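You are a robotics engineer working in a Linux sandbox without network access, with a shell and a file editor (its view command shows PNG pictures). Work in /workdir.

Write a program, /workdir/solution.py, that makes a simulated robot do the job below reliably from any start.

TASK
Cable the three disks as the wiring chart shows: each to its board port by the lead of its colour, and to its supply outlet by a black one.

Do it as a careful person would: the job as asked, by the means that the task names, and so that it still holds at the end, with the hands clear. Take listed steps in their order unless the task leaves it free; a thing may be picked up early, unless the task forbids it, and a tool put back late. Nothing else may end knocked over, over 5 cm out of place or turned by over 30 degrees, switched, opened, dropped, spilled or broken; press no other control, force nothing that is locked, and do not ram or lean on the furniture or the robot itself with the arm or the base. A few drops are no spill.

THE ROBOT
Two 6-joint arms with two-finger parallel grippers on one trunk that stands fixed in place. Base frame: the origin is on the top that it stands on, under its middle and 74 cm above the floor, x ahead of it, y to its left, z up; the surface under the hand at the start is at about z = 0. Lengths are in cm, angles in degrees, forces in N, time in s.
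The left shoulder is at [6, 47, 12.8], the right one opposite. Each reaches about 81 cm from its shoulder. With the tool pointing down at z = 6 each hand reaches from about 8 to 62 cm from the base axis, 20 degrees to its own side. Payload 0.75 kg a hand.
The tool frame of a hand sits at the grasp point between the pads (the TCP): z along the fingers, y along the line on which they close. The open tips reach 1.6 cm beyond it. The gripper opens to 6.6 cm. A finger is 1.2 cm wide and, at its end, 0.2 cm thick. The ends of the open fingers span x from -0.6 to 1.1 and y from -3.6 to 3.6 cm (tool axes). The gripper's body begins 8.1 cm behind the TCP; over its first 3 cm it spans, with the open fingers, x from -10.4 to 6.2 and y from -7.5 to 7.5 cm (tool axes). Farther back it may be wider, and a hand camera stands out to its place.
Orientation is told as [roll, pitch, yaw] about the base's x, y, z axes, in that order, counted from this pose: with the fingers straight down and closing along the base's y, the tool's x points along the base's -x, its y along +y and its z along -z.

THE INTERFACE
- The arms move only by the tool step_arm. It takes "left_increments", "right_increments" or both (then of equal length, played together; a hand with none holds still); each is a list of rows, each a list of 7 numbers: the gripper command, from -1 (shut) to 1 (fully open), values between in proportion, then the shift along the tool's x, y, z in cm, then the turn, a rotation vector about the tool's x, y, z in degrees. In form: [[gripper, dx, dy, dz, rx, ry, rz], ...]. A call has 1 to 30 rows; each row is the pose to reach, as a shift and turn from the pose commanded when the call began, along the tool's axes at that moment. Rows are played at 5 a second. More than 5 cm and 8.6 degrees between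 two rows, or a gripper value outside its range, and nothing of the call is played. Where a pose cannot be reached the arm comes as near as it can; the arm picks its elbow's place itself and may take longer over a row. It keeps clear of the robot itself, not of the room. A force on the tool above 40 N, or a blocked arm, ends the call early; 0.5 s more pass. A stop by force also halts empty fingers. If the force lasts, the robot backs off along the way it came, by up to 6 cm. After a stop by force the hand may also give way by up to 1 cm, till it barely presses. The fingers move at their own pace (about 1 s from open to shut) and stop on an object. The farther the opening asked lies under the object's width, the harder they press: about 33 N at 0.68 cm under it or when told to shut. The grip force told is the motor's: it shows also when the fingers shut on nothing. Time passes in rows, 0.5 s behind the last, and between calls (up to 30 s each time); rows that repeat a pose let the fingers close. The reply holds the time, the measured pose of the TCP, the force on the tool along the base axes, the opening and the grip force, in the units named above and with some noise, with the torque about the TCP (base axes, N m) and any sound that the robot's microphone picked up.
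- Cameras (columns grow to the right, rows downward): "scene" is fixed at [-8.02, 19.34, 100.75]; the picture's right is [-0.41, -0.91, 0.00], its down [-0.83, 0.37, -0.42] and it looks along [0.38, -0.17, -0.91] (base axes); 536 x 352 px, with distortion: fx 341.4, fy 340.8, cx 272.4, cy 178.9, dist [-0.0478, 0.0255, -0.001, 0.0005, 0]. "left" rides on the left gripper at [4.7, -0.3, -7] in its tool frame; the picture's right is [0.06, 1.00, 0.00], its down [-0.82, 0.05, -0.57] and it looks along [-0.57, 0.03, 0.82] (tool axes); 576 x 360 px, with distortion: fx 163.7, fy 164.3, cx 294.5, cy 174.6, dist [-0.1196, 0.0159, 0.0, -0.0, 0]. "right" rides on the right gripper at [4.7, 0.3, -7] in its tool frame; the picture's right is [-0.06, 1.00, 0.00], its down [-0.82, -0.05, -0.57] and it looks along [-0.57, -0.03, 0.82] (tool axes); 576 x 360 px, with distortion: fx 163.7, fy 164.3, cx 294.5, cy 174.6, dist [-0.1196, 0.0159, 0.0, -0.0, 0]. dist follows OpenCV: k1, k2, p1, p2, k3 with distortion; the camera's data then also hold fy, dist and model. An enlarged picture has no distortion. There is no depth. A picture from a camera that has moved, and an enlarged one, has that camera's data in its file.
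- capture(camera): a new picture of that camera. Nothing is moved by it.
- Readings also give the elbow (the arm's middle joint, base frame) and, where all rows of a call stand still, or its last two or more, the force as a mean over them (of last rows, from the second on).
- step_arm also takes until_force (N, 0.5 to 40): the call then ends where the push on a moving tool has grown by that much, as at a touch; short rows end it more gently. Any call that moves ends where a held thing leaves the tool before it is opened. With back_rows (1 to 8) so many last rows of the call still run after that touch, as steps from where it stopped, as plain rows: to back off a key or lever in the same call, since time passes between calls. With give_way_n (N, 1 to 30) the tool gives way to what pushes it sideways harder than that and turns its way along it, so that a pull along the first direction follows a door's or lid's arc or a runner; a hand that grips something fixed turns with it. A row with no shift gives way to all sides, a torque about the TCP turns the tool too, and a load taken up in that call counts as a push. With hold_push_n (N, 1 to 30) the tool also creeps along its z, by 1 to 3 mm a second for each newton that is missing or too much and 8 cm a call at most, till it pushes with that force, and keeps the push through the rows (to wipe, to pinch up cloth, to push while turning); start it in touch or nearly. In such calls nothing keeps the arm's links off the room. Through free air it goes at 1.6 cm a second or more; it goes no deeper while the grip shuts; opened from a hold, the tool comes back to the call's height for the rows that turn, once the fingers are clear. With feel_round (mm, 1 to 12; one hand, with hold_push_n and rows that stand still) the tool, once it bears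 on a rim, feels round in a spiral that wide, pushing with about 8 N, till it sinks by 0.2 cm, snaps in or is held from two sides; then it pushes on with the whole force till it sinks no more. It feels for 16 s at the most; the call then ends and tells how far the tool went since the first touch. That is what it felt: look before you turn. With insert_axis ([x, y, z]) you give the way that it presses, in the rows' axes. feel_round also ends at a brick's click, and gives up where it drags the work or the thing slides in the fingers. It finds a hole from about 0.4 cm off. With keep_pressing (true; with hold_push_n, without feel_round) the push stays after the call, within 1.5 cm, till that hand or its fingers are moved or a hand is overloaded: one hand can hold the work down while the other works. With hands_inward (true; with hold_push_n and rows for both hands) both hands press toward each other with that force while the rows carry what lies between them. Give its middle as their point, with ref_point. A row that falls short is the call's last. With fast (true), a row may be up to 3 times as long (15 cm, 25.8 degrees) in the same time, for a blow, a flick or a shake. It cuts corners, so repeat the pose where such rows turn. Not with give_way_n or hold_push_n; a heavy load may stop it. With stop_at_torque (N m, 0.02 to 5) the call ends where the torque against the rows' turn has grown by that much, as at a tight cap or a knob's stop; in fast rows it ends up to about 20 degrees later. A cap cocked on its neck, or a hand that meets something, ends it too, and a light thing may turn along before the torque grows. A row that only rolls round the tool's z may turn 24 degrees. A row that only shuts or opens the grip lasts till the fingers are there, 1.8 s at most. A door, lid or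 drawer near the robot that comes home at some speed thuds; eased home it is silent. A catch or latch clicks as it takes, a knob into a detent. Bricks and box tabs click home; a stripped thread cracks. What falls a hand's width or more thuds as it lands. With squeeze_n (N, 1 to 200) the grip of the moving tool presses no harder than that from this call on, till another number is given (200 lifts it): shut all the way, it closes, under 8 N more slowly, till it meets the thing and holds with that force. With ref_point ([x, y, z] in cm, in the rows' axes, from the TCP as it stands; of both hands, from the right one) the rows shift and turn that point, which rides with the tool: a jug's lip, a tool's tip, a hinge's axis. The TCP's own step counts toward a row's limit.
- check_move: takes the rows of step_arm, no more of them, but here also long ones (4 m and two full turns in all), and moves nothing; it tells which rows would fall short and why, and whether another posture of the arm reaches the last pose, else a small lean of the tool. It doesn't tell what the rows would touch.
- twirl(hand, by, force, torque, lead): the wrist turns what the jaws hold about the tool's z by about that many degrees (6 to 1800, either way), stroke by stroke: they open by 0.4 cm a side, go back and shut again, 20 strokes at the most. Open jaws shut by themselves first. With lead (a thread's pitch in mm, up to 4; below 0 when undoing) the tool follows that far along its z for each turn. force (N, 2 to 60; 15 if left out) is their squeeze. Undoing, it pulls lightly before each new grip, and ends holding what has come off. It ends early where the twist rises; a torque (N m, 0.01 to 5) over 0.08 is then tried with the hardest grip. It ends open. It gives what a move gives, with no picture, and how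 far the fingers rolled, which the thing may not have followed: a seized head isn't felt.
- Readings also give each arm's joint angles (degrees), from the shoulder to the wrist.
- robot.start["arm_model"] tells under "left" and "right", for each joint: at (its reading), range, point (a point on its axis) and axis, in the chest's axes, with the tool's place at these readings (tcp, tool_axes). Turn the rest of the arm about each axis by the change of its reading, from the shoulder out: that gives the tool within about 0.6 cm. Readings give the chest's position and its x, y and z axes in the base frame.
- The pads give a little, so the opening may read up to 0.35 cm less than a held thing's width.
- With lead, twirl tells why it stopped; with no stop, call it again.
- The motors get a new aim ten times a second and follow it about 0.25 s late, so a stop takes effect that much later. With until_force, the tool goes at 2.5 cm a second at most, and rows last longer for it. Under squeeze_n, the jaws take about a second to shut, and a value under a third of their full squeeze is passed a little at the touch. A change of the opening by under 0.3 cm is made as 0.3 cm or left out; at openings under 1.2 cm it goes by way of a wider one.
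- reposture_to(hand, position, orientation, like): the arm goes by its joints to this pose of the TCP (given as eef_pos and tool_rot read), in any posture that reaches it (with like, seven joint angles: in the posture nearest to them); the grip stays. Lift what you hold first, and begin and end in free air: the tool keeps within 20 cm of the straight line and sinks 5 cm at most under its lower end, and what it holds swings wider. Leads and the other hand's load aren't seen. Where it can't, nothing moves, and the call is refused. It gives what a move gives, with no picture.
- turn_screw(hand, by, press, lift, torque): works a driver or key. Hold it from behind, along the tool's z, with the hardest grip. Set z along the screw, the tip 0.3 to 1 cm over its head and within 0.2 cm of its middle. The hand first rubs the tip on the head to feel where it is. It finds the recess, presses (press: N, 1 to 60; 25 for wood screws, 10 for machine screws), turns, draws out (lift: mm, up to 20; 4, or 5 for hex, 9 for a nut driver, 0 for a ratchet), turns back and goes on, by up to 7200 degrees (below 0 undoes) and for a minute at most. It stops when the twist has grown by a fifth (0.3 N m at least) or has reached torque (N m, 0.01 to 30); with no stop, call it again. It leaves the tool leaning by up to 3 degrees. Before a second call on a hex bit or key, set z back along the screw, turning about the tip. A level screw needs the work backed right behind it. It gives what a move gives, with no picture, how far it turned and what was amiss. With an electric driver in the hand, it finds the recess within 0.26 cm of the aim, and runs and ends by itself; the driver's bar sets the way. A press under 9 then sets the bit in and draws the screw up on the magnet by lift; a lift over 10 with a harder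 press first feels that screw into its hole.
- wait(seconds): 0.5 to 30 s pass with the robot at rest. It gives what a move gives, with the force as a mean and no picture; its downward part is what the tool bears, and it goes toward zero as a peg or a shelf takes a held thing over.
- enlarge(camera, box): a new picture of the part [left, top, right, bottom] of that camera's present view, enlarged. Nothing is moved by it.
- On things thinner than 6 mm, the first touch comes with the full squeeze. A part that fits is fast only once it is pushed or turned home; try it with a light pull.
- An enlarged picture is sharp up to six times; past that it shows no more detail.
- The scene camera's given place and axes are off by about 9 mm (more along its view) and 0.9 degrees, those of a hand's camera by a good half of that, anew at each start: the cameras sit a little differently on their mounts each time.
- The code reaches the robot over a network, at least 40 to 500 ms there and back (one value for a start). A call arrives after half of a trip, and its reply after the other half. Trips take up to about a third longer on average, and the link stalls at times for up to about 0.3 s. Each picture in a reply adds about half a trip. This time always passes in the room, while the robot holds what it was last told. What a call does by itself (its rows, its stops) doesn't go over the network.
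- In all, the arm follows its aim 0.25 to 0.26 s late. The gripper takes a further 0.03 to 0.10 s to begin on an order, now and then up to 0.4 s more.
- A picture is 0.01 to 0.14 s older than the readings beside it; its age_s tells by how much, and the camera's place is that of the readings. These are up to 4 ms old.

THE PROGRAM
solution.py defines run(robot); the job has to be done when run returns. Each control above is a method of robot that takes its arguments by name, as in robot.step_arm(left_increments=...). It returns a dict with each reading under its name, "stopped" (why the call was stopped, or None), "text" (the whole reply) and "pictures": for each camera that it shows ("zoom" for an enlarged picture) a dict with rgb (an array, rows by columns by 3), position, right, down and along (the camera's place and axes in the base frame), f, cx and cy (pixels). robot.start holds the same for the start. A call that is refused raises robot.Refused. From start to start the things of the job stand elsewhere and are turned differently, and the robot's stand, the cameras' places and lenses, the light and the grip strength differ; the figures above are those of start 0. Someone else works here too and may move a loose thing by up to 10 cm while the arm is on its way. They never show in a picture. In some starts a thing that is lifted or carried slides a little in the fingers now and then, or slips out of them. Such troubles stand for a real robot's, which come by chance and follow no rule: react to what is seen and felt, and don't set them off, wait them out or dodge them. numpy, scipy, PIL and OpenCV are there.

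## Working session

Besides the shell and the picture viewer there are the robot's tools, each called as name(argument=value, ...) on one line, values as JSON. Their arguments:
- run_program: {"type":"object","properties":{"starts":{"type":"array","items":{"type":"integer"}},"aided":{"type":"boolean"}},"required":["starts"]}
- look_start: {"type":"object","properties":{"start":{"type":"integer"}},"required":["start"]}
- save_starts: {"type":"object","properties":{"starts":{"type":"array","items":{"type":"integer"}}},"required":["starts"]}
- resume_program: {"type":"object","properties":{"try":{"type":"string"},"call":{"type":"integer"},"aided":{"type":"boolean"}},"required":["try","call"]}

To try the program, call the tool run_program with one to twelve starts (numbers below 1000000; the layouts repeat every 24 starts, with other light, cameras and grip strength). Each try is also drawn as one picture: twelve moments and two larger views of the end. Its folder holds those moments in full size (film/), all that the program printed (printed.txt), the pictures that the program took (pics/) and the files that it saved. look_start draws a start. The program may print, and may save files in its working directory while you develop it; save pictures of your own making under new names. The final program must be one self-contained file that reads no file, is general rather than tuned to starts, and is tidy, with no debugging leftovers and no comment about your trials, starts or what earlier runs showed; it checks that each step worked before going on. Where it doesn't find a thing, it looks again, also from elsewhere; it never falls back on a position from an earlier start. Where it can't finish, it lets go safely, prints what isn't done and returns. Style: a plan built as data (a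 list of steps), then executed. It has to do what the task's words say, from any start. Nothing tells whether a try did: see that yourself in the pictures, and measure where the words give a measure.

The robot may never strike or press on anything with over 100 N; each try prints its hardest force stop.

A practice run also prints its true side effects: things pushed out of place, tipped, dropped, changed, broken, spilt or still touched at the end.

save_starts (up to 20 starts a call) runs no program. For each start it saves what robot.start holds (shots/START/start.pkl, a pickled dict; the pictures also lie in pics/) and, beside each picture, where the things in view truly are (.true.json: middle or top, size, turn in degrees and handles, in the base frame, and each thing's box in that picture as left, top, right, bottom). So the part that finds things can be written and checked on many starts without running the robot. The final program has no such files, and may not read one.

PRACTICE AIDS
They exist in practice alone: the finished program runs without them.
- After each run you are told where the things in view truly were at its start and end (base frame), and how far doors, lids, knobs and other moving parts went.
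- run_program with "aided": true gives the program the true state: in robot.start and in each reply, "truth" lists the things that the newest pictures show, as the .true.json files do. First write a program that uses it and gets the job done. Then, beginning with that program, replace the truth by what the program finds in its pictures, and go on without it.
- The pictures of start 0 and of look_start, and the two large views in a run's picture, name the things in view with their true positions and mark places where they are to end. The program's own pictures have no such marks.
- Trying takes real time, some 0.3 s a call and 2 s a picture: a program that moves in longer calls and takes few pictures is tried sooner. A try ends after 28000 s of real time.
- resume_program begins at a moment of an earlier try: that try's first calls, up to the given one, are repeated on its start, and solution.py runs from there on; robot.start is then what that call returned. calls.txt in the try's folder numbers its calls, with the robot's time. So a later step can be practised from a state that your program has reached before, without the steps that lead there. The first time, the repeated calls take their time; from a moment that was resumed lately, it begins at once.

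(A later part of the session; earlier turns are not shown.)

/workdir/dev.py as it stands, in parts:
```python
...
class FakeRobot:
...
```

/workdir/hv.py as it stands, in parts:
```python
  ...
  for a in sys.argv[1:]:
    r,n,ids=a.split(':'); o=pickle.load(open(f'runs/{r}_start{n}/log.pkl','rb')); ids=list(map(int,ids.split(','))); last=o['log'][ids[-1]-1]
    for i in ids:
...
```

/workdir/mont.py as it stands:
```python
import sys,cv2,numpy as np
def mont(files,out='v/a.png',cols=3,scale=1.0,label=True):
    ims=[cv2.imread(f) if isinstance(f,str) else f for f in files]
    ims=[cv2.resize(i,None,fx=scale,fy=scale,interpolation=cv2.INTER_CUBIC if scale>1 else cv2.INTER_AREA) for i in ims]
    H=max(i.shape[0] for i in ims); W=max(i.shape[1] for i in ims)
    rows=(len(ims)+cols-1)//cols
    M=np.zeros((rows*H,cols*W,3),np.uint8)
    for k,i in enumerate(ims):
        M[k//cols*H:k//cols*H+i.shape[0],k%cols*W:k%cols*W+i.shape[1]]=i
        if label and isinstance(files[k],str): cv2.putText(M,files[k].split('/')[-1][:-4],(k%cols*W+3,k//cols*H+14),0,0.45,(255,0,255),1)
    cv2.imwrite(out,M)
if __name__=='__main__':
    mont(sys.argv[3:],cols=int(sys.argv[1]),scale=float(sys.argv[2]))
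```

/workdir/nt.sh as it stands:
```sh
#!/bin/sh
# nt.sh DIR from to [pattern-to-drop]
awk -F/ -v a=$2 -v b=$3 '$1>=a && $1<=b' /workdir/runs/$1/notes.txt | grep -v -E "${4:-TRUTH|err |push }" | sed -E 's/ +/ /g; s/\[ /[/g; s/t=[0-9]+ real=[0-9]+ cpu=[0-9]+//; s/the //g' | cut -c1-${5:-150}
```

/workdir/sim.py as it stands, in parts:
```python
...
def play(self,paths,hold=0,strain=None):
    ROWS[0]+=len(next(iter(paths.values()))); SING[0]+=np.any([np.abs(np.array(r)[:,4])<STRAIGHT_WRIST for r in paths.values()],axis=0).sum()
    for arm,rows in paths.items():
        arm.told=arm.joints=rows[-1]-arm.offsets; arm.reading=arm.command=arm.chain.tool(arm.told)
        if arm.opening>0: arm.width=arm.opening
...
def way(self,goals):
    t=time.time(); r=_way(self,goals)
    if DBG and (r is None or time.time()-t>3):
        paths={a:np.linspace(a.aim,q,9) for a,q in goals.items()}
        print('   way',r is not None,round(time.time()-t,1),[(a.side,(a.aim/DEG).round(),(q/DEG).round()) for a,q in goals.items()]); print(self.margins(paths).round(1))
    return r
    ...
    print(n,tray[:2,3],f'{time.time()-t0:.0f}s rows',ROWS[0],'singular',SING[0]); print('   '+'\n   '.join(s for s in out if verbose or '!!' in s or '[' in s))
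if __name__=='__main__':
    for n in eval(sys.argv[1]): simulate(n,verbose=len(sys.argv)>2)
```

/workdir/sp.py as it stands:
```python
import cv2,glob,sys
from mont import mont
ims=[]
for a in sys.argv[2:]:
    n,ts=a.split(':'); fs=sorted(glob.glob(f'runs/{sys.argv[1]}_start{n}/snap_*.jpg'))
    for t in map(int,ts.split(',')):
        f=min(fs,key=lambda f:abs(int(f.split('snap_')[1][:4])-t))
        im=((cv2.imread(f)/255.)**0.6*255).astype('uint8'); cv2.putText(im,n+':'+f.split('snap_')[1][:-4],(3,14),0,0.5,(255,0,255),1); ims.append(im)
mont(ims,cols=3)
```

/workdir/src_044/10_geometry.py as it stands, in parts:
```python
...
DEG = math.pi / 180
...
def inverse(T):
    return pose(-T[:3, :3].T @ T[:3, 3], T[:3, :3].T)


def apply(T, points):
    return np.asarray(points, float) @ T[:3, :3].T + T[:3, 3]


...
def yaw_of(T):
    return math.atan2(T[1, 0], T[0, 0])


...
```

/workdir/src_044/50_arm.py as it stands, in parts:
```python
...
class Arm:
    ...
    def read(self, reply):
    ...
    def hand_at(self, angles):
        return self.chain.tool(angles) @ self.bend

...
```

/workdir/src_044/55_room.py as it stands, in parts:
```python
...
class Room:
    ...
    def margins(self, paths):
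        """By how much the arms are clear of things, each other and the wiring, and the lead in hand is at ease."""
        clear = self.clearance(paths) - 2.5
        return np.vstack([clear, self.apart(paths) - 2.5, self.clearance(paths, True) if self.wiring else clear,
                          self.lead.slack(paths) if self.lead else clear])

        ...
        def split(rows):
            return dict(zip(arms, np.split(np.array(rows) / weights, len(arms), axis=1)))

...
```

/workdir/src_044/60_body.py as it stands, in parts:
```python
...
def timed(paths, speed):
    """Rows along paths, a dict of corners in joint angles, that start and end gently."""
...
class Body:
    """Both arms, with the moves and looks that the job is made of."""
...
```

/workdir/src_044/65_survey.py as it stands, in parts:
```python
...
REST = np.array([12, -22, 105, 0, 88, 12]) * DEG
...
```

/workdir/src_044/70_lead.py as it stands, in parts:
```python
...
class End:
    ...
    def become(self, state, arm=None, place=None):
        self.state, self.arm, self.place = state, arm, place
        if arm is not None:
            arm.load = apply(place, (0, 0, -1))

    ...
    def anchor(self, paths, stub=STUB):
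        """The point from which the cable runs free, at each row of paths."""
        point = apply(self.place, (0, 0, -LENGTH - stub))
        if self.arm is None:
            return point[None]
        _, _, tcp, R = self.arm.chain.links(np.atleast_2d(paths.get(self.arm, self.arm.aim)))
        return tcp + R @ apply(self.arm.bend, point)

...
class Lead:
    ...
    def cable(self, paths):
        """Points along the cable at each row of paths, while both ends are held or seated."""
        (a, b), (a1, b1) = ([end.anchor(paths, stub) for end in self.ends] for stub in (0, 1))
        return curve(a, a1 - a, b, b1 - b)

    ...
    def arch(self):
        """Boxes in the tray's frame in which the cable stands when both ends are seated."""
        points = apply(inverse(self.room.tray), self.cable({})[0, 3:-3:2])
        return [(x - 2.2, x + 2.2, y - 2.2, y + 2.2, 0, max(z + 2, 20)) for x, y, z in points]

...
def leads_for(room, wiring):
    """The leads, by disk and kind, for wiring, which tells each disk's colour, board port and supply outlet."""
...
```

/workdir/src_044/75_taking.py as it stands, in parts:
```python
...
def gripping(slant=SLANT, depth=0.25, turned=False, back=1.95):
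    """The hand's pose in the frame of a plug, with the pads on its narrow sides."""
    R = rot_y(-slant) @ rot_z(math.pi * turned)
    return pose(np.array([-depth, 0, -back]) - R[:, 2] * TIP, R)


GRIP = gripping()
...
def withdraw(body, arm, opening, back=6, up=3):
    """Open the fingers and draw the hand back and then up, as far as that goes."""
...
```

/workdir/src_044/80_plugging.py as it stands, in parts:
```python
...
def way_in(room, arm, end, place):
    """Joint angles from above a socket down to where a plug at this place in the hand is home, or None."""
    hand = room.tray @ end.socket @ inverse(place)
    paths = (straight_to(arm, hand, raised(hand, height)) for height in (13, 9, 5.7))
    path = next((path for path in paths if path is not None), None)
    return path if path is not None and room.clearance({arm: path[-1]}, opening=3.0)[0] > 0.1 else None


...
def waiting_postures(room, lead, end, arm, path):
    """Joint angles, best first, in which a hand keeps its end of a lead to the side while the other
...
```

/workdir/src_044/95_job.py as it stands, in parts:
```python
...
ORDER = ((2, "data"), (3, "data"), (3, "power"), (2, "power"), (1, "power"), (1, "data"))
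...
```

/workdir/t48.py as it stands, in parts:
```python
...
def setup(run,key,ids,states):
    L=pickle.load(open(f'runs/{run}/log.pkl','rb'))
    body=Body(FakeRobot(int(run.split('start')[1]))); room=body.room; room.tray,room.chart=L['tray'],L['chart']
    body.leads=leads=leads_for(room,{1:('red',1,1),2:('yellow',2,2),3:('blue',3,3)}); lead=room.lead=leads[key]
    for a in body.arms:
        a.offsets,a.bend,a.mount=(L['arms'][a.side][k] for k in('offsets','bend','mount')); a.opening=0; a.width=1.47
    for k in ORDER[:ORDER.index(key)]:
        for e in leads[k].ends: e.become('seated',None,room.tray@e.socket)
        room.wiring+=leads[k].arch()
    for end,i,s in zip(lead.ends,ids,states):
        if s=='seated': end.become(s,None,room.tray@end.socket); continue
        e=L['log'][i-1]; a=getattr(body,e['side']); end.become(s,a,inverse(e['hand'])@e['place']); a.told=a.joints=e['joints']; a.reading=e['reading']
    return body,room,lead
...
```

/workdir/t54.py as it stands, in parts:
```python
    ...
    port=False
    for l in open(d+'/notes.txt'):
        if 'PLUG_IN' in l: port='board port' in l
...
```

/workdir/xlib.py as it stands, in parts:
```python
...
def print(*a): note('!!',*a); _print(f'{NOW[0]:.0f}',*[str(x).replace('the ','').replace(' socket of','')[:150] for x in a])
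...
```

View /workdir/v/a.png

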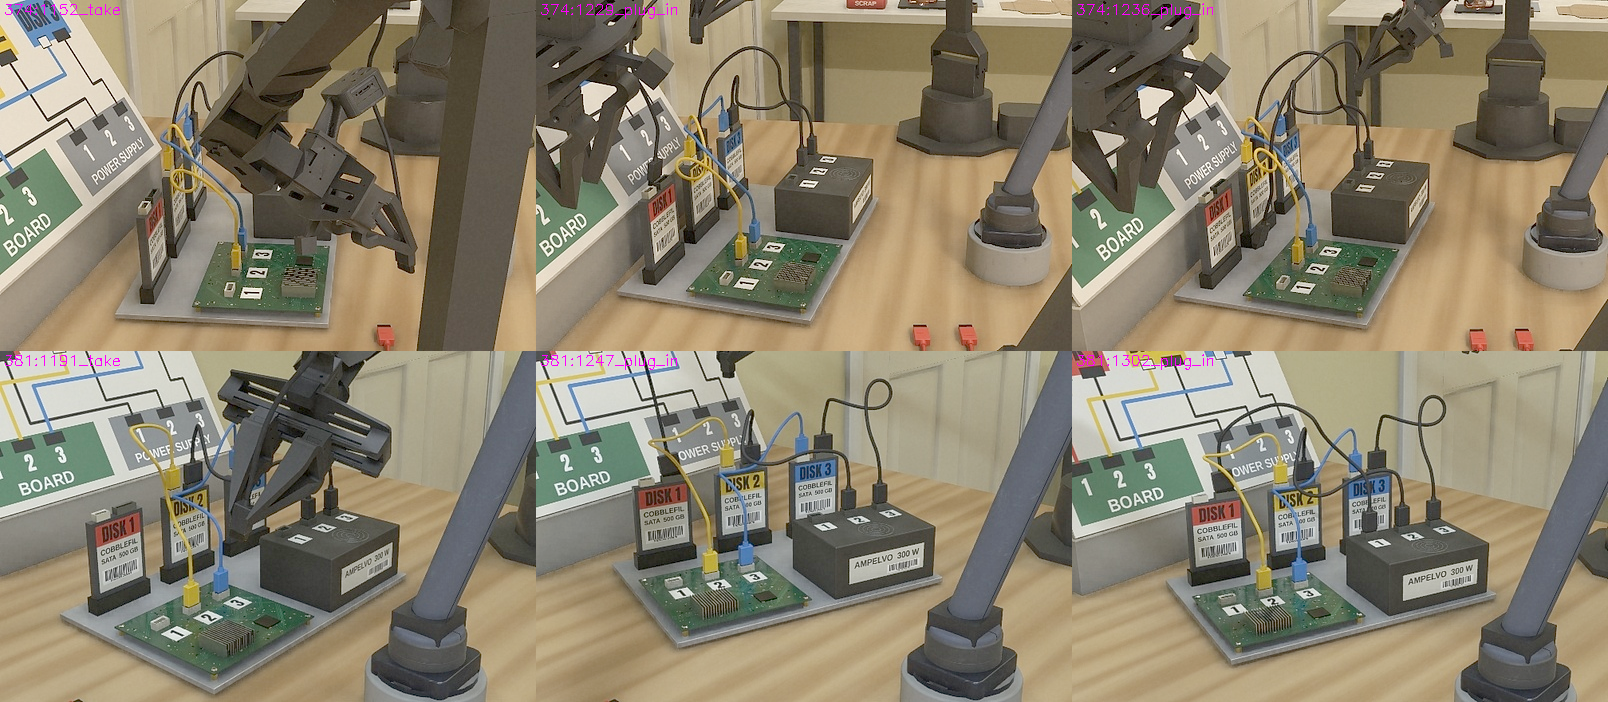

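```bash
cd /workdir && ls runs/044_start374/pics | sed -n '250,300p' | tr '\n' ' '; cat > t70.py <<'E'
import dev
from dev import *
import pickle
np.set_printoptions(precision=1,suppress=True,linewidth=200)
for run in sorted(glob.glob('runs/04[04]_start*')+glob.glob('runs/037_start*')):
    try: D=pickle.load(open(run+'/log.pkl','rb'))
    except Exception as e: continue
    notes=open(run+'/notes.txt').read().split('\n')
    for i,l in enumerate(notes):
        if 'PLUG_IN' in l and 'power socket of disk 1' in l:
            ab=[m for m in notes[i:i+8] if 'above' in m]
            if not ab: continue
            k=int(ab[0].split()[0].split('/')[2]); e=D['log'][k]
            print(run[5:],e['side'][0],(e['joints']/DEG).round(),ab[0].split('above')[1].replace('array','').replace(' ','')[32:], D['tray'][:2,3], round(yaw_of(D['tray'])/DEG))
E
OMP_NUM_THREADS=1 python3 t70.py
```

```text
485_zoom.png 488_zoom.json 488_zoom.png 490_zoom.json 490_zoom.png 500_zoom.json 500_zoom.png 502_zoom.json 502_zoom.png 504_zoom.json 504_zoom.png 506_zoom.json 506_zoom.png 517_zoom.json 517_zoom.png 520_zoom.json 520_zoom.png 524_zoom.json 524_zoom.png 529_zoom.json 529_zoom.png 531_zoom.json 531_zoom.png 533_zoom.json 533_zoom.png 538_zoom.json 538_zoom.png 550_zoom.json 550_zoom.png 557_zoom.json 557_zoom.png 559_zoom.json 559_zoom.png 561_zoom.json 561_zoom.png 563_zoom.json 563_zoom.png 565_zoom.json 565_zoom.png 569_zoom.json 569_zoom.png 570_zoom.json 570_zoom.png 577_zoom.json 577_zoom.png 580_zoom.json 580_zoom.png 581_zoom.json 581_zoom.png 591_zoom.json 591_zoom.png 037_start124 l [ 57.  20.  88. 125. -51. -98.] eld',([9.89,-5.9,29.24]))] [36.8  0.4] -1
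037_start126 l [ 69.  12. 100. 124. -60. -87.] eld',([9.89,-5.9,29.25]))] [28.   0.5] -1
037_start127 l [ 69.  35.  64. 128. -64. -97.] eld',([12.89,-5.9,29.24]))] [ 32.4 -10.4] -4
037_start128 l [ 72.  24.  82. -52.  69.  96.] eld',([12.89,-5.9,29.25]))] [27.5 -5.8] 1
037_start131 l [ 68.  16.  96. -55.  59.  92.] eld',([12.89,-5.9,29.24]))] [28.5 -0.3] -1
037_start133 l [ 64.  26.  78. -51.  54.  80.] eld',([12.89,-5.9,29.24]))] [32.4 -5.7] -9
037_start135 l [ 73.  14.  97. -58.  56.  92.] eld',([12.89,-8.9,25.25]))] [24.7 -1.2] -8
037_start138 l [ 65.  27.  78. 129. -65. -92.] eld',([12.89,-5.9,29.25]))] [33.9 -5.3] 3
037_start139 l [ 68.  27.  78. 125. -63. -95.] eld',([12.89,-5.9,29.25]))] [31.6 -5.8] -1
037_start140 l [ 74.  16.  95. -56.  62.  92.] eld',([12.89,-5.9,29.24]))] [24.8 -2.2] -2
037_start142 l [ 75.  25.  80. -52.  74.  94.] eld',([12.89,-5.9,29.25]))] [26.6 -6.3] 8
037_start143 l [ 65.  20.  88. 123. -56. -93.] eld',([9.89,-5.9,29.24]))] [32.7 -2.1] 0
040_start240 l [ 63.  27.  77. 130. -63. -94.] eld',([12.89,-5.9,29.25]))] [34.3 -5.1] 0
040_start241 l [ 68.  26.  79. -54.  60.  80.] eld',([12.89,-5.9,29.24]))] [31.2 -6.3] -2
040_start242 l [ 69.  23.  83. -54.  60.  84.] eld',([12.89,-8.9,25.25]))] [28.1 -5.8] -6
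040_start243 l [ 69.  29.  84. 108. -60. -74.] eld',([9.89,-5.9,29.25]))] [32.2 -7.3] -3
040_start245 l [ 80.  24.  82. -54.  75.  97.] eld',([12.89,-5.9,29.25]))] [23.  -6.4] 5
040_start249 l [ 70.  17.  92. 125. -68. -83.] eld',([12.89,-5.9,29.24]))] [29.4 -0.9] 7
040_start250 l [ 66.  25.  81. 125. -59. -89.] eld',([9.89,-5.9,29.24]))] [32.6 -4.7] -1
040_start255 l [ 72.  13.  99. -57.  54.  91.] eld',([12.89,-8.9,25.25]))] [24.6 -1.1] -8
040_start256 r [ 64.  -2. 118. 120. -45. -85.] inched',([12.89,27.1,25.25]))] [ 28.2 -26.6] 8
040_start257 l [ 65.  31.  70. 128. -66. -98.] eld',([12.89,-5.9,29.25]))] [35.9 -6.7] 3
040_start263 l [ 66.  21.  87. 123. -58. -93.] eld',([12.89,-5.9,29.25]))] [32.8 -2.1] 0
044_start360 l [ 63.  26.  78. 131. -62. -94.] eld',([12.89,-5.9,29.24]))] [34.3 -5.1] 0
044_start363 l [ 66.  29.  74. 131. -62. -96.] eld',([12.89,-8.9,25.25]))] [32.2 -7.4] -3
044_start365 r [ 81.  32.  73. -59.  72.  97.] eated',([-1.95,-4.5,13.37]))] [23.  -6.4] 5
044_start366 l [ 68.  12.  99. 124. -59. -88.] eld',([9.89,-5.9,29.24]))] [27.9  0.5] -1
044_start370 l [ 65.  24.  81. 127. -59. -90.] eld',([9.89,-5.9,29.25]))] [32.6 -4.7] -1
044_start371 l [ 68.  15.  96. -55.  58.  92.] eld',([12.89,-5.9,29.25]))] [28.5 -0.3] -1
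044_start372 l [ 67.  31.  70. -51.  65.  86.] eld',([12.89,-2.9,32.24]))] [33.5 -7. ] 5
044_start374 l [ 71.  15.  97. 119. -62. -80.] eld',([9.89,-2.9,32.25]))] [31.1 -1.6] -7
044_start376 r [ 64.  -2. 118. 120. -45. -84.] inched',([12.89,27.1,25.24]))] [ 28.3 -26.6] 8
044_start379 l [ 69.  26.  78. 125. -62. -94.] eld',([12.89,-8.9,25.25]))] [31.6 -5.7] -1
044_start381 l [ 73.  24.  82. 131. -70. -86.] eld',([12.89,-5.9,29.24]))] [ 31.1 -10.5] -20
044_start382 l [ 75.  26.  79. -51.  75.  94.] eld',([12.89,-5.9,29.25]))] [26.7 -6.3] 8
```

```bash
cd /workdir && cat > t71.py <<'E'
import sim, dev
from sim import *
np.set_printoptions(precision=1,suppress=True,linewidth=220)
def case(run,lay):
    D=pickle.load(open(f'runs/{run}/log.pkl','rb'))
    notes=open(f'runs/{run}/notes.txt').read().split('\n')
    i=[i for i,l in enumerate(notes) if 'PLUG_IN' in l and 'power socket of disk 1' in l][0]
    ab=[m for m in notes[i:i+8] if 'above' in m][0]; k=int(ab.split()[0].split('/')[2]); e=D['log'][k]
    body=sim.BODY=Body(FakeRobot(lay)); room=body.room
    room.tray=D['layout'][0]; room.chart=D['chart']
    for a in body.arms: a.offsets=D['arms'][a.side]['offsets']; a.bend=D['arms'][a.side]['bend']
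    leads=body.leads=leads_for(room,{1:('red',1,1),2:('yellow',2,2),3:('blue',3,3)})
    for key in ORDER[:4]:
        for end in leads[key].ends: end.become('seated',None,room.tray@end.socket)
        room.wiring+=leads[key].arch()
    lead=room.lead=leads[1,'power']; L,R=body.left,body.right
    L.opening=0;R.opening=0; L.width=2.4;R.width=1.5
    play(body,{L:(e['joints']+L.offsets)[None],R:np.array([[30,5,91,46,62,-73]])*DEG})
    lead.ends[0].become('held',L,inverse(GRIP)); lead.ends[1].become('held',R,inverse(gripping(back=2.3)))
    path=way_in(room,L,lead.ends[0],lead.ends[0].place)
    W=waiting_postures(room,lead,lead.ends[1],L,path)
    want=np.array(eval(re.sub(r'\s+','',ab.split('array(')[2].split(')')[0])))
    w=min(W,key=lambda q:np.linalg.norm(apply(inverse(room.tray),lead.ends[1].anchor({R:q})[0])-want).round())
    play(body,{L:path[-1:],R:w[None]})
    lead.ends[0].become('seated',None,room.tray@lead.ends[0].socket)
    withdraw(body,L,3.0,4,11)
    return body,lead
if __name__=='__main__':
  for run,lay in (('044_start374',14),('044_start381',21),('044_start371',11)):
    body,lead=case(run,lay); room=body.room; L=body.left; Ti=inverse(room.tray)
    print(run,(body.right.aim/DEG).round()); print('cable',apply(Ti,lead.cable({})[0,::2]).round().tolist())
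    c=room.way({L:REST+L.offsets}); print((c[L]/DEG).round())
    rows=timed(c,3.2)[L]; m=room.margins({L:rows})
    for k in range(0,min(len(rows),30),2):
        H=Ti@L.hand_at(rows[k]); print(k,(rows[k]/DEG).round(),'tcp',H[:3,3],'z',H[:3,2].round(1),'x',H[:3,0].round(1),'cam',apply(H,(5,0,-8)),'tail',apply(H,(-10.9,0,-11)),m[:,k])
E
OMP_NUM_THREADS=1 python3 t71.py
```

```text
044_start374 [ 42.  15.  70.  40.  63. -57.]
cable [[9.0, 9.0, 14.0], [9.0, 8.0, 19.0], [9.0, 7.0, 24.0], [9.0, 4.0, 29.0], [9.0, 2.0, 32.0], [10.0, -1.0, 33.0], [10.0, -2.0, 33.0], [10.0, -3.0, 29.0]]
[[  73.    8.   83.  131.  -79.  -98.]
 [  73.    8.   83.  130.  -78.  -99.]
 [  72.    8.   83.  127.  -76. -102.]
 [  72.    8.   83.  127.  -76. -102.]
 [  71.    7.   83.  125.  -74. -101.]
 [  50.   -3.   91.   84.  -18.  -63.]
 [  10.  -23.  105.    5.   87.    9.]
 [  10.  -23.  105.    5.   87.    9.]]
0 [  72.    8.   83.  129.  -78. -100.] tcp [ 5.6  9.  28.5] z [ 0.8 -0.  -0.6] x [-0.6  0.  -0.8] cam [-3.8  9.3 29.6] tail [ 3.7  8.9 43.9] [ 9.9  6.8  4.   9.  -0.1]
2 [  71.    7.   83.  126.  -74. -101.] tcp [ 7.2  8.8 30.1] z [ 0.8 -0.  -0.6] x [-0.6  0.  -0.8] cam [-2.2  9.4 30.4] tail [ 4.3  9.  45.3] [ 9.9  6.4  5.4  9.  -0.3]
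4 [ 69.   7.  83. 123. -70. -98.] tcp [ 8.9  8.7 31.5] z [ 0.9 -0.1 -0.5] x [-0.5 -0.  -0.9] cam [-0.5  9.3 31.2] tail [ 5.   9.9 46.4] [ 9.9  6.3  7.1  9.  -0.1]
6 [ 68.   6.  84. 119. -65. -95.] tcp [10.7  8.5 33.2] z [ 0.9 -0.1 -0.4] x [-0.4 -0.1 -0.9] cam [ 1.3  9.2 32.2] tail [ 5.8 11.  47.6] [9.9 6.2 8.7 9.  0.7]
8 [ 65.   4.  85. 114. -59. -90.] tcp [12.6  8.5 35.3] z [ 0.9 -0.2 -0.3] x [-0.4 -0.2 -0.9] cam [ 3.3  9.3 33.4] tail [ 6.6 12.3 49. ] [10.   6.   9.5  9.   1.9]
10 [ 62.   3.  86. 108. -51. -85.] tcp [14.4  8.5 37.8] z [ 0.9 -0.3 -0.2] x [-0.3 -0.2 -0.9] cam [ 5.4  9.5 35.1] tail [ 7.4 13.9 50.5] [10.   5.8 11.   9.   3.7]
12 [ 59.   1.  87. 101. -42. -79.] tcp [16.   8.6 40.7] z [ 0.9 -0.4 -0.1] x [-0.2 -0.3 -0.9] cam [ 7.5  9.9 37. ] tail [ 8.2 15.7 52.1] [10.1  6.2 12.6  9.   5.4]
14 [ 54.  -1.  89.  92. -30. -70.] tcp [17.   8.8 43.7] z [ 0.9 -0.5  0. ] x [-0.2 -0.3 -0.9] cam [ 9.1 10.8 39. ] tail [ 9.2 17.7 53.7] [10.1  7.3 12.6  9.   7.3]
16 [ 48.  -4.  91.  81. -15. -60.] tcp [17.2  9.3 45.8] z [ 0.8 -0.6  0.1] x [-0.2 -0.3 -0.9] cam [10.  12.4 40.5] tail [10.2 19.6 54.9] [10.2  9.6 12.7  9.   9.4]
18 [ 42.  -7.  94.  68.   3. -48.] tcp [16.4 10.4 45.5] z [ 0.7 -0.7  0. ] x [-0.2 -0.3 -0.9] cam [ 9.9 15.1 40.5] tail [11.5 21.4 55.3] [10.2 10.9 12.7  9.  11.4]
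20 [ 36. -10.  96.  56.  19. -37.] tcp [15.5 12.7 42.9] z [ 0.6 -0.8 -0.1] x [-0.3 -0.1 -0.9] cam [ 9.2 18.6 39.1] tail [12.8 22.7 54.3] [10.2 12.8 12.7  9.  11.6]
22 [ 30. -12.  98.  46.  33. -28.] tcp [14.6 15.7 39.5] z [ 0.5 -0.8 -0.3] x [-0.4  0.  -0.9] cam [ 8.3 22.4 37.4] tail [13.9 24.1 52.5] [10.2 16.1 12.7  9.  11.2]
24 [ 26. -14.  99.  38.  44. -20.] tcp [13.8 19.3 36.3] z [ 0.5 -0.7 -0.5] x [-0.6  0.2 -0.8] cam [ 7.3 26.1 36. ] tail [14.9 25.8 50.3] [10.2 18.2 12.7  9.  12. ]
26 [ 23. -16. 100.  31.  53. -14.] tcp [12.9 22.9 33.6] z [ 0.4 -0.7 -0.6] x [-0.7  0.2 -0.7] cam [ 6.2 29.3 35. ] tail [15.6 27.7 48.1] [10.2 21.  12.7  9.  13.6]
28 [ 20. -18. 101.  25.  60.  -9.] tcp [11.9 26.3 31.5] z [ 0.4 -0.6 -0.7] x [-0.8  0.3 -0.6] cam [ 5.1 32.2 34.4] tail [16.  29.9 46.1] [10.2 24.  12.7  9.  15.7]
044_start381 [ 29.   5.  90.  48.  64. -74.]
cable [[9.0, 9.0, 14.0], [9.0, 8.0, 19.0], [10.0, 6.0, 23.0], [10.0, 3.0, 27.0], [11.0, 0.0, 30.0], [12.0, -3.0, 31.0], [13.0, -5.0, 30.0], [13.0, -6.0, 26.0]]
[[  77.   19.   67.  131.  -83. -100.]
 [  13.  -22.  105.   -5.   89.   12.]]
0 [ 77.  19.  68. 130. -82. -99.] tcp [ 5.7  9.  28.4] z [ 0.8 -0.  -0.6] x [-0.6 -0.  -0.8] cam [-3.7  9.1 29.4] tail [ 3.8  9.5 43.8] [ 9.4 11.1  3.9  9.   1.6]
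2 [ 75.  18.  69. 127. -78. -96.] tcp [ 7.5  8.9 29.7] z [ 0.8 -0.1 -0.6] x [-0.6 -0.1 -0.8] cam [-2.   9.  30.2] tail [ 4.6 10.4 44.9] [ 9.4 10.7  5.3  9.   1.3]
4 [ 74.  17.  69. 123. -74. -94.] tcp [ 9.3  8.9 31.2] z [ 0.9 -0.1 -0.5] x [-0.5 -0.1 -0.8] cam [-0.2  9.  31. ] tail [ 5.4 11.4 46. ] [ 9.5 10.4  7.1  9.   2. ]
6 [ 72.  16.  71. 119. -69. -91.] tcp [11.2  8.9 33.1] z [ 0.9 -0.1 -0.4] x [-0.5 -0.2 -0.9] cam [ 1.8  9.1 32.2] tail [ 6.3 12.5 47.3] [9.5 9.7 8.5 9.  3.4]
8 [ 70.  14.  72. 115. -63. -87.] tcp [13.2  9.  35.3] z [ 0.9 -0.2 -0.3] x [-0.4 -0.3 -0.9] cam [ 3.9  9.3 33.5] tail [ 7.2 13.8 48.7] [9.6 9.5 9.5 9.  5.1]
10 [ 67.  13.  73. 109. -56. -82.] tcp [15.1  9.3 38. ] z [ 0.9 -0.2 -0.2] x [-0.3 -0.3 -0.9] cam [ 6.1  9.7 35.3] tail [ 8.1 15.4 50.3] [ 9.7  9.5 11.3  9.   7.2]
12 [ 64.  11.  75. 102. -47. -76.] tcp [16.9  9.6 41. ] z [ 0.9 -0.3 -0.1] x [-0.2 -0.4 -0.9] cam [ 8.3 10.4 37.3] tail [ 9.  17.2 52. ] [ 9.8 10.2 12.3  9.   8.6]
14 [ 60.   8.  78.  94. -36. -69.] tcp [18.2 10.1 44.2] z [ 0.9 -0.4  0. ] x [-0.2 -0.4 -0.9] cam [10.1 11.5 39.5] tail [10.  19.3 53.7] [ 9.9 12.  12.4  9.  10.6]
16 [ 55.   5.  81.  83. -22. -60.] tcp [18.7 10.9 46.9] z [ 0.8 -0.5  0.1] x [-0.1 -0.4 -0.9] cam [11.4 13.2 41.4] tail [11.1 21.4 55.3] [10.  14.4 12.5  9.  13.1]
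18 [ 49.   1.  84.  70.  -6. -50.] tcp [18.3 12.  47.5] z [ 0.7 -0.7  0.1] x [-0.2 -0.3 -0.9] cam [11.8 15.9 41.9] tail [12.3 23.3 56.3] [10.1 15.8 12.6  9.  15.4]
20 [ 43.  -3.  88.  58.  10. -40.] tcp [17.5 14.  45.5] z [ 0.6 -0.8 -0. ] x [-0.2 -0.2 -1. ] cam [11.4 19.5 40.8] tail [13.4 24.7 56. ] [10.2 17.  12.7  9.  17.2]
22 [ 38.  -6.  91.  47.  24. -31.] tcp [16.8 17.  42.2] z [ 0.5 -0.8 -0.2] x [-0.3 -0.  -0.9] cam [10.8 23.5 39. ] tail [14.5 26.1 54.5] [10.2 19.6 12.7  9.  16.5]
24 [ 33.  -9.  93.  38.  36. -23.] tcp [16.2 20.7 38.6] z [ 0.5 -0.8 -0.4] x [-0.5  0.1 -0.9] cam [ 9.9 27.6 37.2] tail [15.6 27.8 52.4] [10.2 23.3 12.7  9.  16.5]
26 [ 30. -11.  95.  30.  46. -17.] tcp [15.5 24.7 35.5] z [ 0.5 -0.7 -0.5] x [-0.6  0.2 -0.8] cam [ 8.9 31.4 35.8] tail [16.4 29.8 50.1] [10.2 26.8 12.7  9.  17.6]
28 [ 26. -13.  97.  23.  54. -11.] tcp [14.7 28.7 32.9] z [ 0.4 -0.6 -0.7] x [-0.7  0.3 -0.7] cam [ 7.8 34.9 34.9] tail [17.  32.  47.8] [10.2 29.9 12.7  9.  19.6]
044_start371 [ 35.  13.  78.  45.  63. -67.]
cable [[9.0, 9.0, 14.0], [9.0, 8.0, 19.0], [10.0, 6.0, 23.0], [10.0, 3.0, 27.0], [11.0, 0.0, 30.0], [12.0, -3.0, 31.0], [13.0, -5.0, 30.0], [13.0, -6.0, 26.0]]
[[ 72.   8.  84. -49.  75.  79.]
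 [ 12. -23. 105.   1.  87.  12.]]
0 [ 70.   7.  84. -47.  75.  77.] tcp [ 5.5 10.3 27.7] z [ 0.8  0.  -0.7] x [-0.7  0.  -0.8] cam [-3.8 10.1 29.3] tail [ 4.4 10.  43.2] [ 9.9 12.1  4.   9.   2.1]
2 [ 66.   5.  86. -44.  76.  72.] tcp [ 6.8 13.2 27.6] z [ 0.7  0.1 -0.7] x [-0.7  0.  -0.7] cam [-2.4 12.7 29.6] tail [ 6.6 12.4 43. ] [10.  12.8  5.7  9.   3.4]
4 [ 61.   2.  88. -39.  77.  66.] tcp [ 8.2 17.3 27.4] z [ 0.6  0.1 -0.8] x [-0.8  0.  -0.7] cam [-0.8 16.4 30.1] tail [ 9.3 15.9 42.7] [10.1 14.9  8.3  9.   6.6]
6 [ 53.  -2.  91. -33.  79.  57.] tcp [ 9.1 22.8 27.1] z [ 0.5  0.2 -0.8] x [-0.8  0.  -0.6] cam [ 0.6 21.5 30.9] tail [12.1 21.  42.2] [10.1 18.8 11.2  9.   9.5]
8 [ 43.  -7.  94. -25.  81.  46.] tcp [ 9.  28.9 26.8] z [ 0.4  0.2 -0.9] x [-0.9 -0.  -0.4] cam [ 1.1 27.4 31.8] tail [14.1 27.2 41.3] [10.2 24.2 12.7  9.  13.9]
10 [ 32. -12.  98. -16.  83.  35.] tcp [ 7.7 34.3 26.7] z [ 0.3  0.1 -0.9] x [-0.9 -0.  -0.3] cam [ 0.5 33.  32.6] tail [14.6 33.2 40.5] [10.2 29.8 12.7  9.  19. ]
12 [ 23. -17. 101.  -8.  85.  25.] tcp [ 5.8 38.2 26.6] z [ 0.2  0.1 -1. ] x [-1.  -0.  -0.2] cam [-0.9 37.5 33.3] tail [13.9 37.9 39.8] [10.2 34.4 12.7  9.  23.4]
14 [ 15. -21. 104.  -2.  87.  16.] tcp [ 3.9 40.7 26.7] z [ 0.2 -0.  -1. ] x [-1.  -0.  -0.2] cam [-2.5 40.7 33.7] tail [12.6 41.2 39.5] [10.1 37.8 12.6  9.  26.6]
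```

```bash
cd /workdir && ./nt.sh 044_start365 930 1100 "TRUTH|err |push |close in|stage" 170 | tail -42; ls runs/044_start365/snap* | tr '\n' ' ' | sed 's/runs.044_start365.//g'
```

```text
934/415/96 hold 1.48 0.93 [-0.05 -0.01 -0. 0.1 -0.55 -0.08] [-0.01 0.01 -1.25]
934/416/96 TAKE right power socket of disk 3 96 
939/417/96 meeting [-1.89 -18. 11. ] -110.0 [89.74 21.29 38.78 19.41 63. -19.55]
952/422/98 hanging 0.57 [-2.19 1.56 0.13] [-0.16 0.17 -0.97] -24.21
963/428/100 at grasp [-0.08 -0.01 0.04 -0.17 -0.12 -0.07] [-2.6 0. 5. ]
965/430/101 hold 2.38 0.96 [0.05 -0.01 0.09 0.36 0.17 0.58] [-0.4 -0. -1.91]
965/431/101 PLUG_IN right power socket of disk 3 101 
976/435/101 above [('held', array([8.89, -11.9 , 30.24])), ('pinched', array([12.89, 6.1 , 25.24]))]
976/436/101 tray 0.78 0.01
980/438/102 hold 2.38 1.0 [-0.02 -0. 0. -0.17 -0.35 -0.44] [-0.39 0. -1.92]
980/439/103 socket 0.94 [0.01 0.04 -0.16 -0.12 -0.16 -0.12]
980/439/103 spot (0, 0)
998/448/103 heard: snap plug_in
1008/453/103 HAND_OVER right supply outlet 3 103 
1008/454/104 hold 1.48 0.97 [-0.13 -0. -0.09 -0.13 -4.45 -0.27] [0.03 0.01 -1.17]
1020/457/105 hold 1.48 0.95 [0.04 0. 0.04 0.19 0.21 0.38] [0. 0.01 -1.2 ]
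1020/457/105 handing [21.68 -7.45 25.9 ] [-0.35 0.73 0.58] [76.74 16.19 66.23 -7.5 62.66 -166.64]
1034/463/107 at grasp [-0.15 0.23 -0.2 -0.61 -0.42 0.09] [1.9 -14.7 -5.7]
1036/464/107 against giver [-0.06 -0.06 0.09 -0.59 -0.19 0.9 ] 1.48
1055/470/108 hold 1.48 0.96 [0.02 -0. -0.07 -0.05 -0.79 -0.33] [-0.34 0. -2.08]
1055/471/108 PLUG_IN right supply outlet 3 108 
1060/472/108 !! heard: pop plug_in
1065/473/108 above [('seated', array([8.87, -11.87, 17.41])), ('held', array([-2.05, -13.51, 26.22]))]
1065/474/108 tray 0.79 0.02
1069/476/109 hold 1.48 0.83 [-0.05 0. 0.02 0.03 -0.05 0.41] [-0.3 -0. -2.11]
1069/477/110 socket 0.76 [-0.05 0.04 -0.16 -0.08 0.2 0.04]
1069/477/110 spot (0, 0)
1084/484/110 heard: snap plug_in
1100/491/111 SCAN  [('blat', 0.73, 0.0, 37.0, -28.0), ('blaw', 0.83, 0.0, 33.0, -27.0), ('blat', 0.77, 0.0, 6.0, -22.0)]
1100/491/111 PICK right supply outlet 2 111 
snap_0153_pick.jpg snap_0201_take.jpg snap_0279_plug_in.jpg snap_0311_plug_in.jpg snap_0366_pick.jpg snap_0403_take.jpg snap_0462_plug_in.jpg snap_0565_plug_in.jpg snap_0575_plug_in.jpg snap_0630_hand_over.jpg snap_0672_hand_over.jpg snap_0714_plug_in.jpg snap_0767_hand_over.jpg snap_0808_hand_over.jpg snap_0850_plug_in.jpg snap_0900_pick.jpg snap_0934_hand_over.jpg snap_0965_take.jpg snap_1008_plug_in.jpg snap_1055_hand_over.jpg snap_1094_plug_in.jpg snap_1138_pick.jpg snap_1175_hand_over.jpg snap_1204_take.jpg snap_1249_plug_in.jpg snap_1288_hand_over.jpg snap_1330_plug_in.jpg snap_1381_pick.jpg snap_1428_hand_over.jpg snap_1473_take.jpg snap_1516_plug_in.jpg snap_1561_hand_over.jpg snap_1613_plug_in.jpg snap_1664_pick.jpg snap_1698_take.jpg snap_1826_plug_in.jpg snap_1878_plug_in.jpg 
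```

```bash
cd /workdir && ./nt.sh 044_start372 900 1120 "TRUTH|err |push |close in" 220 | tail -42; ls runs/044_start372/snap* | tr '\n' ' ' | sed 's/runs.044_start372.//g'; ./nt.sh 044_start371 1400 1560 "TRUTH|err |push |close in" 220 | tail -30; ls runs/044_start371/snap* | tr '\n' ' ' | sed 's/runs.044_start371.//g'
```

```text
910/416/95 at grasp [-0.01 0.11 0.05 0.17 -0.12 -0.19] [-6.9 -10.1 -3.7]
912/417/95 against giver [0.04 -0. 0.07 0.02 4.39 -0.43] 1.48
923/421/96 hold 1.48 1.0 [0.05 -0. -0.04 -0.15 0.95 -0.08] [-0.23 0.01 -1.9 ]
923/422/96 PLUG_IN right supply outlet 2 96 
932/424/96 above [('seated', array([8.88, -1.43, 17.38])), ('held', array([-2.05, -9.01, 26.21]))]
936/427/97 hold 1.48 0.95 [-0.06 0.01 0. -0.43 -6.05 0.04] [-0.37 0.01 -1.87]
936/428/98 socket 0.73 [-0.09 -0.09 -0.19 0.06 0.16 0.02]
936/428/98 spot (0, 0)
952/437/98 heard: snap plug_in
997/456/104 SCAN  [('blaw', 0.6, 0.71, 23.0, -30.0)]
997/456/104 PICK right power socket of disk 1 104 
1015/465/107 ASTRAY [('l', array([12., -22., 105., 0., 88., 12.]), array([-0., 0., -0., -0., -0., -0.])), ('r', array([45., -3., 142., 1., 43., -30.]), array([0., -4., -1., -1., 2., 2.]))]
1015/465/107 !! black lead from power socket of disk 1 to supply outlet 1: stopped in row 3 (right hand): force on tool passed its limit at 43 N (readings are from after stop); commanded pose is now measured one
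1020/469/107 RESYNC left False [12. -18. 84. -0. 105. 12.] [-0. -0. -0. 0. 0. -0.]
1027/473/107 RESYNC right False [45. -19. 132. 0. 66. -29.] [0. -1. -0. -0. 0. -0.]
1046/482/110 SCAN  [('blat', 0.66, 0.32, 25.0, -31.0), ('blaw', 0.65, 0.37, 23.0, -31.0)]
1046/482/110 PICK right supply outlet 1 110 
1056/488/112 ASTRAY [('l', array([12., -22., 105., 0., 88., 12.]), array([0., 0., -0., 0., 0., 0.])), ('r', array([17., -10., 153., 42., 35., 77.]), array([-1., -2., -1., -2., 2., 1.]))]
1056/488/112 !! black lead from power socket of disk 1 to supply outlet 1: stopped in row 3 (right hand): force on tool passed its limit at 48 N (readings are from after stop); commanded pose is now measured one
1061/492/112 RESYNC left False [12. -19. 84. -0. 105. 12.] [0. -1. -0. 0. 0. -0.]
1068/496/112 RESYNC right False [9. -28. 144. 28. 60. 89.] [-0. -1. 0. -0. -0. -0.]
1087/505/115 SCAN  [('blat', 0.7, 0.27, 25.0, -31.0), ('blaw', 0.69, 0.29, 23.0, -30.0)]
1087/505/115 DRAG right power socket of disk 1 115 
1097/509/115 at grasp [0.03 -0.12 -0.05 0.15 0.1 0.13] [1.3 0.3 7.8]
snap_0136_pick.jpg snap_0209_take.jpg snap_0260_plug_in.jpg snap_0299_plug_in.jpg snap_0348_pick.jpg snap_0381_take.jpg snap_0440_plug_in.jpg snap_0477_plug_in.jpg snap_0524_pick.jpg snap_0562_hand_over.jpg snap_0594_take.jpg snap_0637_plug_in.jpg snap_0676_hand_over.jpg snap_0710_plug_in.jpg snap_0759_pick.jpg snap_0812_hand_over.jpg snap_0843_take.jpg snap_0887_plug_in.jpg snap_0923_hand_over.jpg snap_0961_plug_in.jpg snap_1015_pick.jpg snap_1056_pick.jpg snap_1107_drag.jpg snap_1192_pick.jpg snap_1254_take.jpg snap_1324_plug_in.jpg snap_1366_plug_in.jpg snap_1428_pick.jpg snap_1467_take.jpg snap_1524_plug_in.jpg snap_1577_hand_over.jpg snap_1619_hand_over.jpg snap_1663_plug_in.jpg 1410/553/118 hanging 0.56 [-0.15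 -0.8 -0.09] [-0.06 -0.09 -0.99] 3.06
1422/559/120 at grasp [0.14 0.02 -0. -0.03 -0.22 0.22] [-0.8 12.9 -1.3]
1424/561/121 hold 1.48 0.91 [-0.05 -0.01 -0.08 0.51 0.57 0.02] [-0.2 -0.01 -1.89]
1424/562/121 PLUG_IN left data socket of disk 1 121 
1424/562/121 stage True [10.16 14.32 7.03 9. -2.24 16.24 1.88 16.85]
1428/563/121 stage True [10.15 16.58 3.6 9. -0.64 14.64 4.62 18.89]
1431/564/121 stage True [10.15 15.37 4.58 9. 0.89 13.11 6.44 18.51]
1436/566/121 above [('held', array([8.89, 12.3 , 30.25])), ('pinched', array([9.89, -5.7 , 25.25]))]
1441/569/122 hold 1.48 0.91 [-0.05 0.01 0.03 -0.39 0.2 -0.25] [-0.15 -0.01 -1.92]
1441/570/123 socket 0.93 [-0. 0.06 -0.17 -0.1 -0.11 -0.08]
1441/570/123 spot (0, 0)
1461/579/123 heard: snap plug_in
1472/584/123 HAND_OVER left board port 1 123 
1472/585/124 hold 1.48 0.9 [-0.05 -0.01 -0.05 0.54 -0.65 0.57] [0.22 -0.01 -1.65]
1488/588/125 hold 1.48 0.84 [0.05 -0. 0.06 -0.19 0.09 -0.47] [0.17 -0. -1.71]
1488/588/125 handing [19.22 6.96 20.91] [-0.35 -0.73 0.58] [81.05 9.39 92.09 -22.5 33.37 -149.64]
1502/594/127 at grasp [0.22 0.07 0.06 0.22 -0.14 -0.2 ] [-5.7 8.7 -1.1]
1509/595/127 against giver [-0.47 0.04 0.14 0.57 -8.65 0.01] 1.69
1512/597/127 ASTRAY [('l', array([45., -2., 121., 77., 64., 68.]), array([1., 0., -0., 1., -0., -0.])), ('r', array([85., -2., 91., -23., 47., -151.]), array([-3., 9., 3., -3., -11., 4.]))]
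1512/597/127 !! red lead from data socket of disk 1 to board port 1: stopped in row 5 (right hand): force on tool passed its limit at 40 N (readings are from after stop) (hand on other arm); commanded pose is now measure
1515/600/128 hold 1.51 0.99 [-0.04 -0.11 -0.01 2.6 -0.81 0.37] [-0.18 0.01 -2.24]
1520/602/128 RESYNC right False [85. -2. 92. -24. 47. -151.] [-1. 0. -0. 0. -1. -0.]
1536/606/128 PLUG_IN left board port 1 128 
1536/606/128 RESYNC left False [46. -2. 121. 78. 64. 68.] [0. 0. -0. 0. -0. -0.]
1547/609/128 above [('seated', array([8.88, 12.35, 17.42])), ('held', array([0. , 12.7 , 20.91]))]
1552/612/129 hold 1.48 0.96 [0.02 0.05 -0. -1.39 0.42 -0.31] [-0.18 0.01 -2.24]
1552/613/130 socket 0.66 [-0.08 0.06 -0.16 0.02 0.34 -0.08]
1552/613/130 spot (0, 0)
snap_0161_pick.jpg snap_0202_take.jpg snap_0266_plug_in.jpg snap_0312_plug_in.jpg snap_0369_pick.jpg snap_0430_take.jpg snap_0493_plug_in.jpg snap_0534_plug_in.jpg snap_0594_pick.jpg snap_0639_hand_over.jpg snap_0691_take.jpg snap_0748_plug_in.jpg snap_0790_hand_over.jpg snap_0838_plug_in.jpg snap_0895_pick.jpg snap_0942_take.jpg snap_1007_plug_in.jpg snap_1051_plug_in.jpg snap_1106_pick.jpg snap_1176_take.jpg snap_1239_plug_in.jpg snap_1279_plug_in.jpg snap_1334_pick.jpg snap_1368_hand_over.jpg snap_1424_take.jpg snap_1472_plug_in.jpg snap_1512_hand_over.jpg snap_1577_plug_in.jpg 
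```

```bash
cd /workdir && python3 sp.py 044 365:1008,1055,1094 372:961,1015,1056
```

```text
(no output)
```

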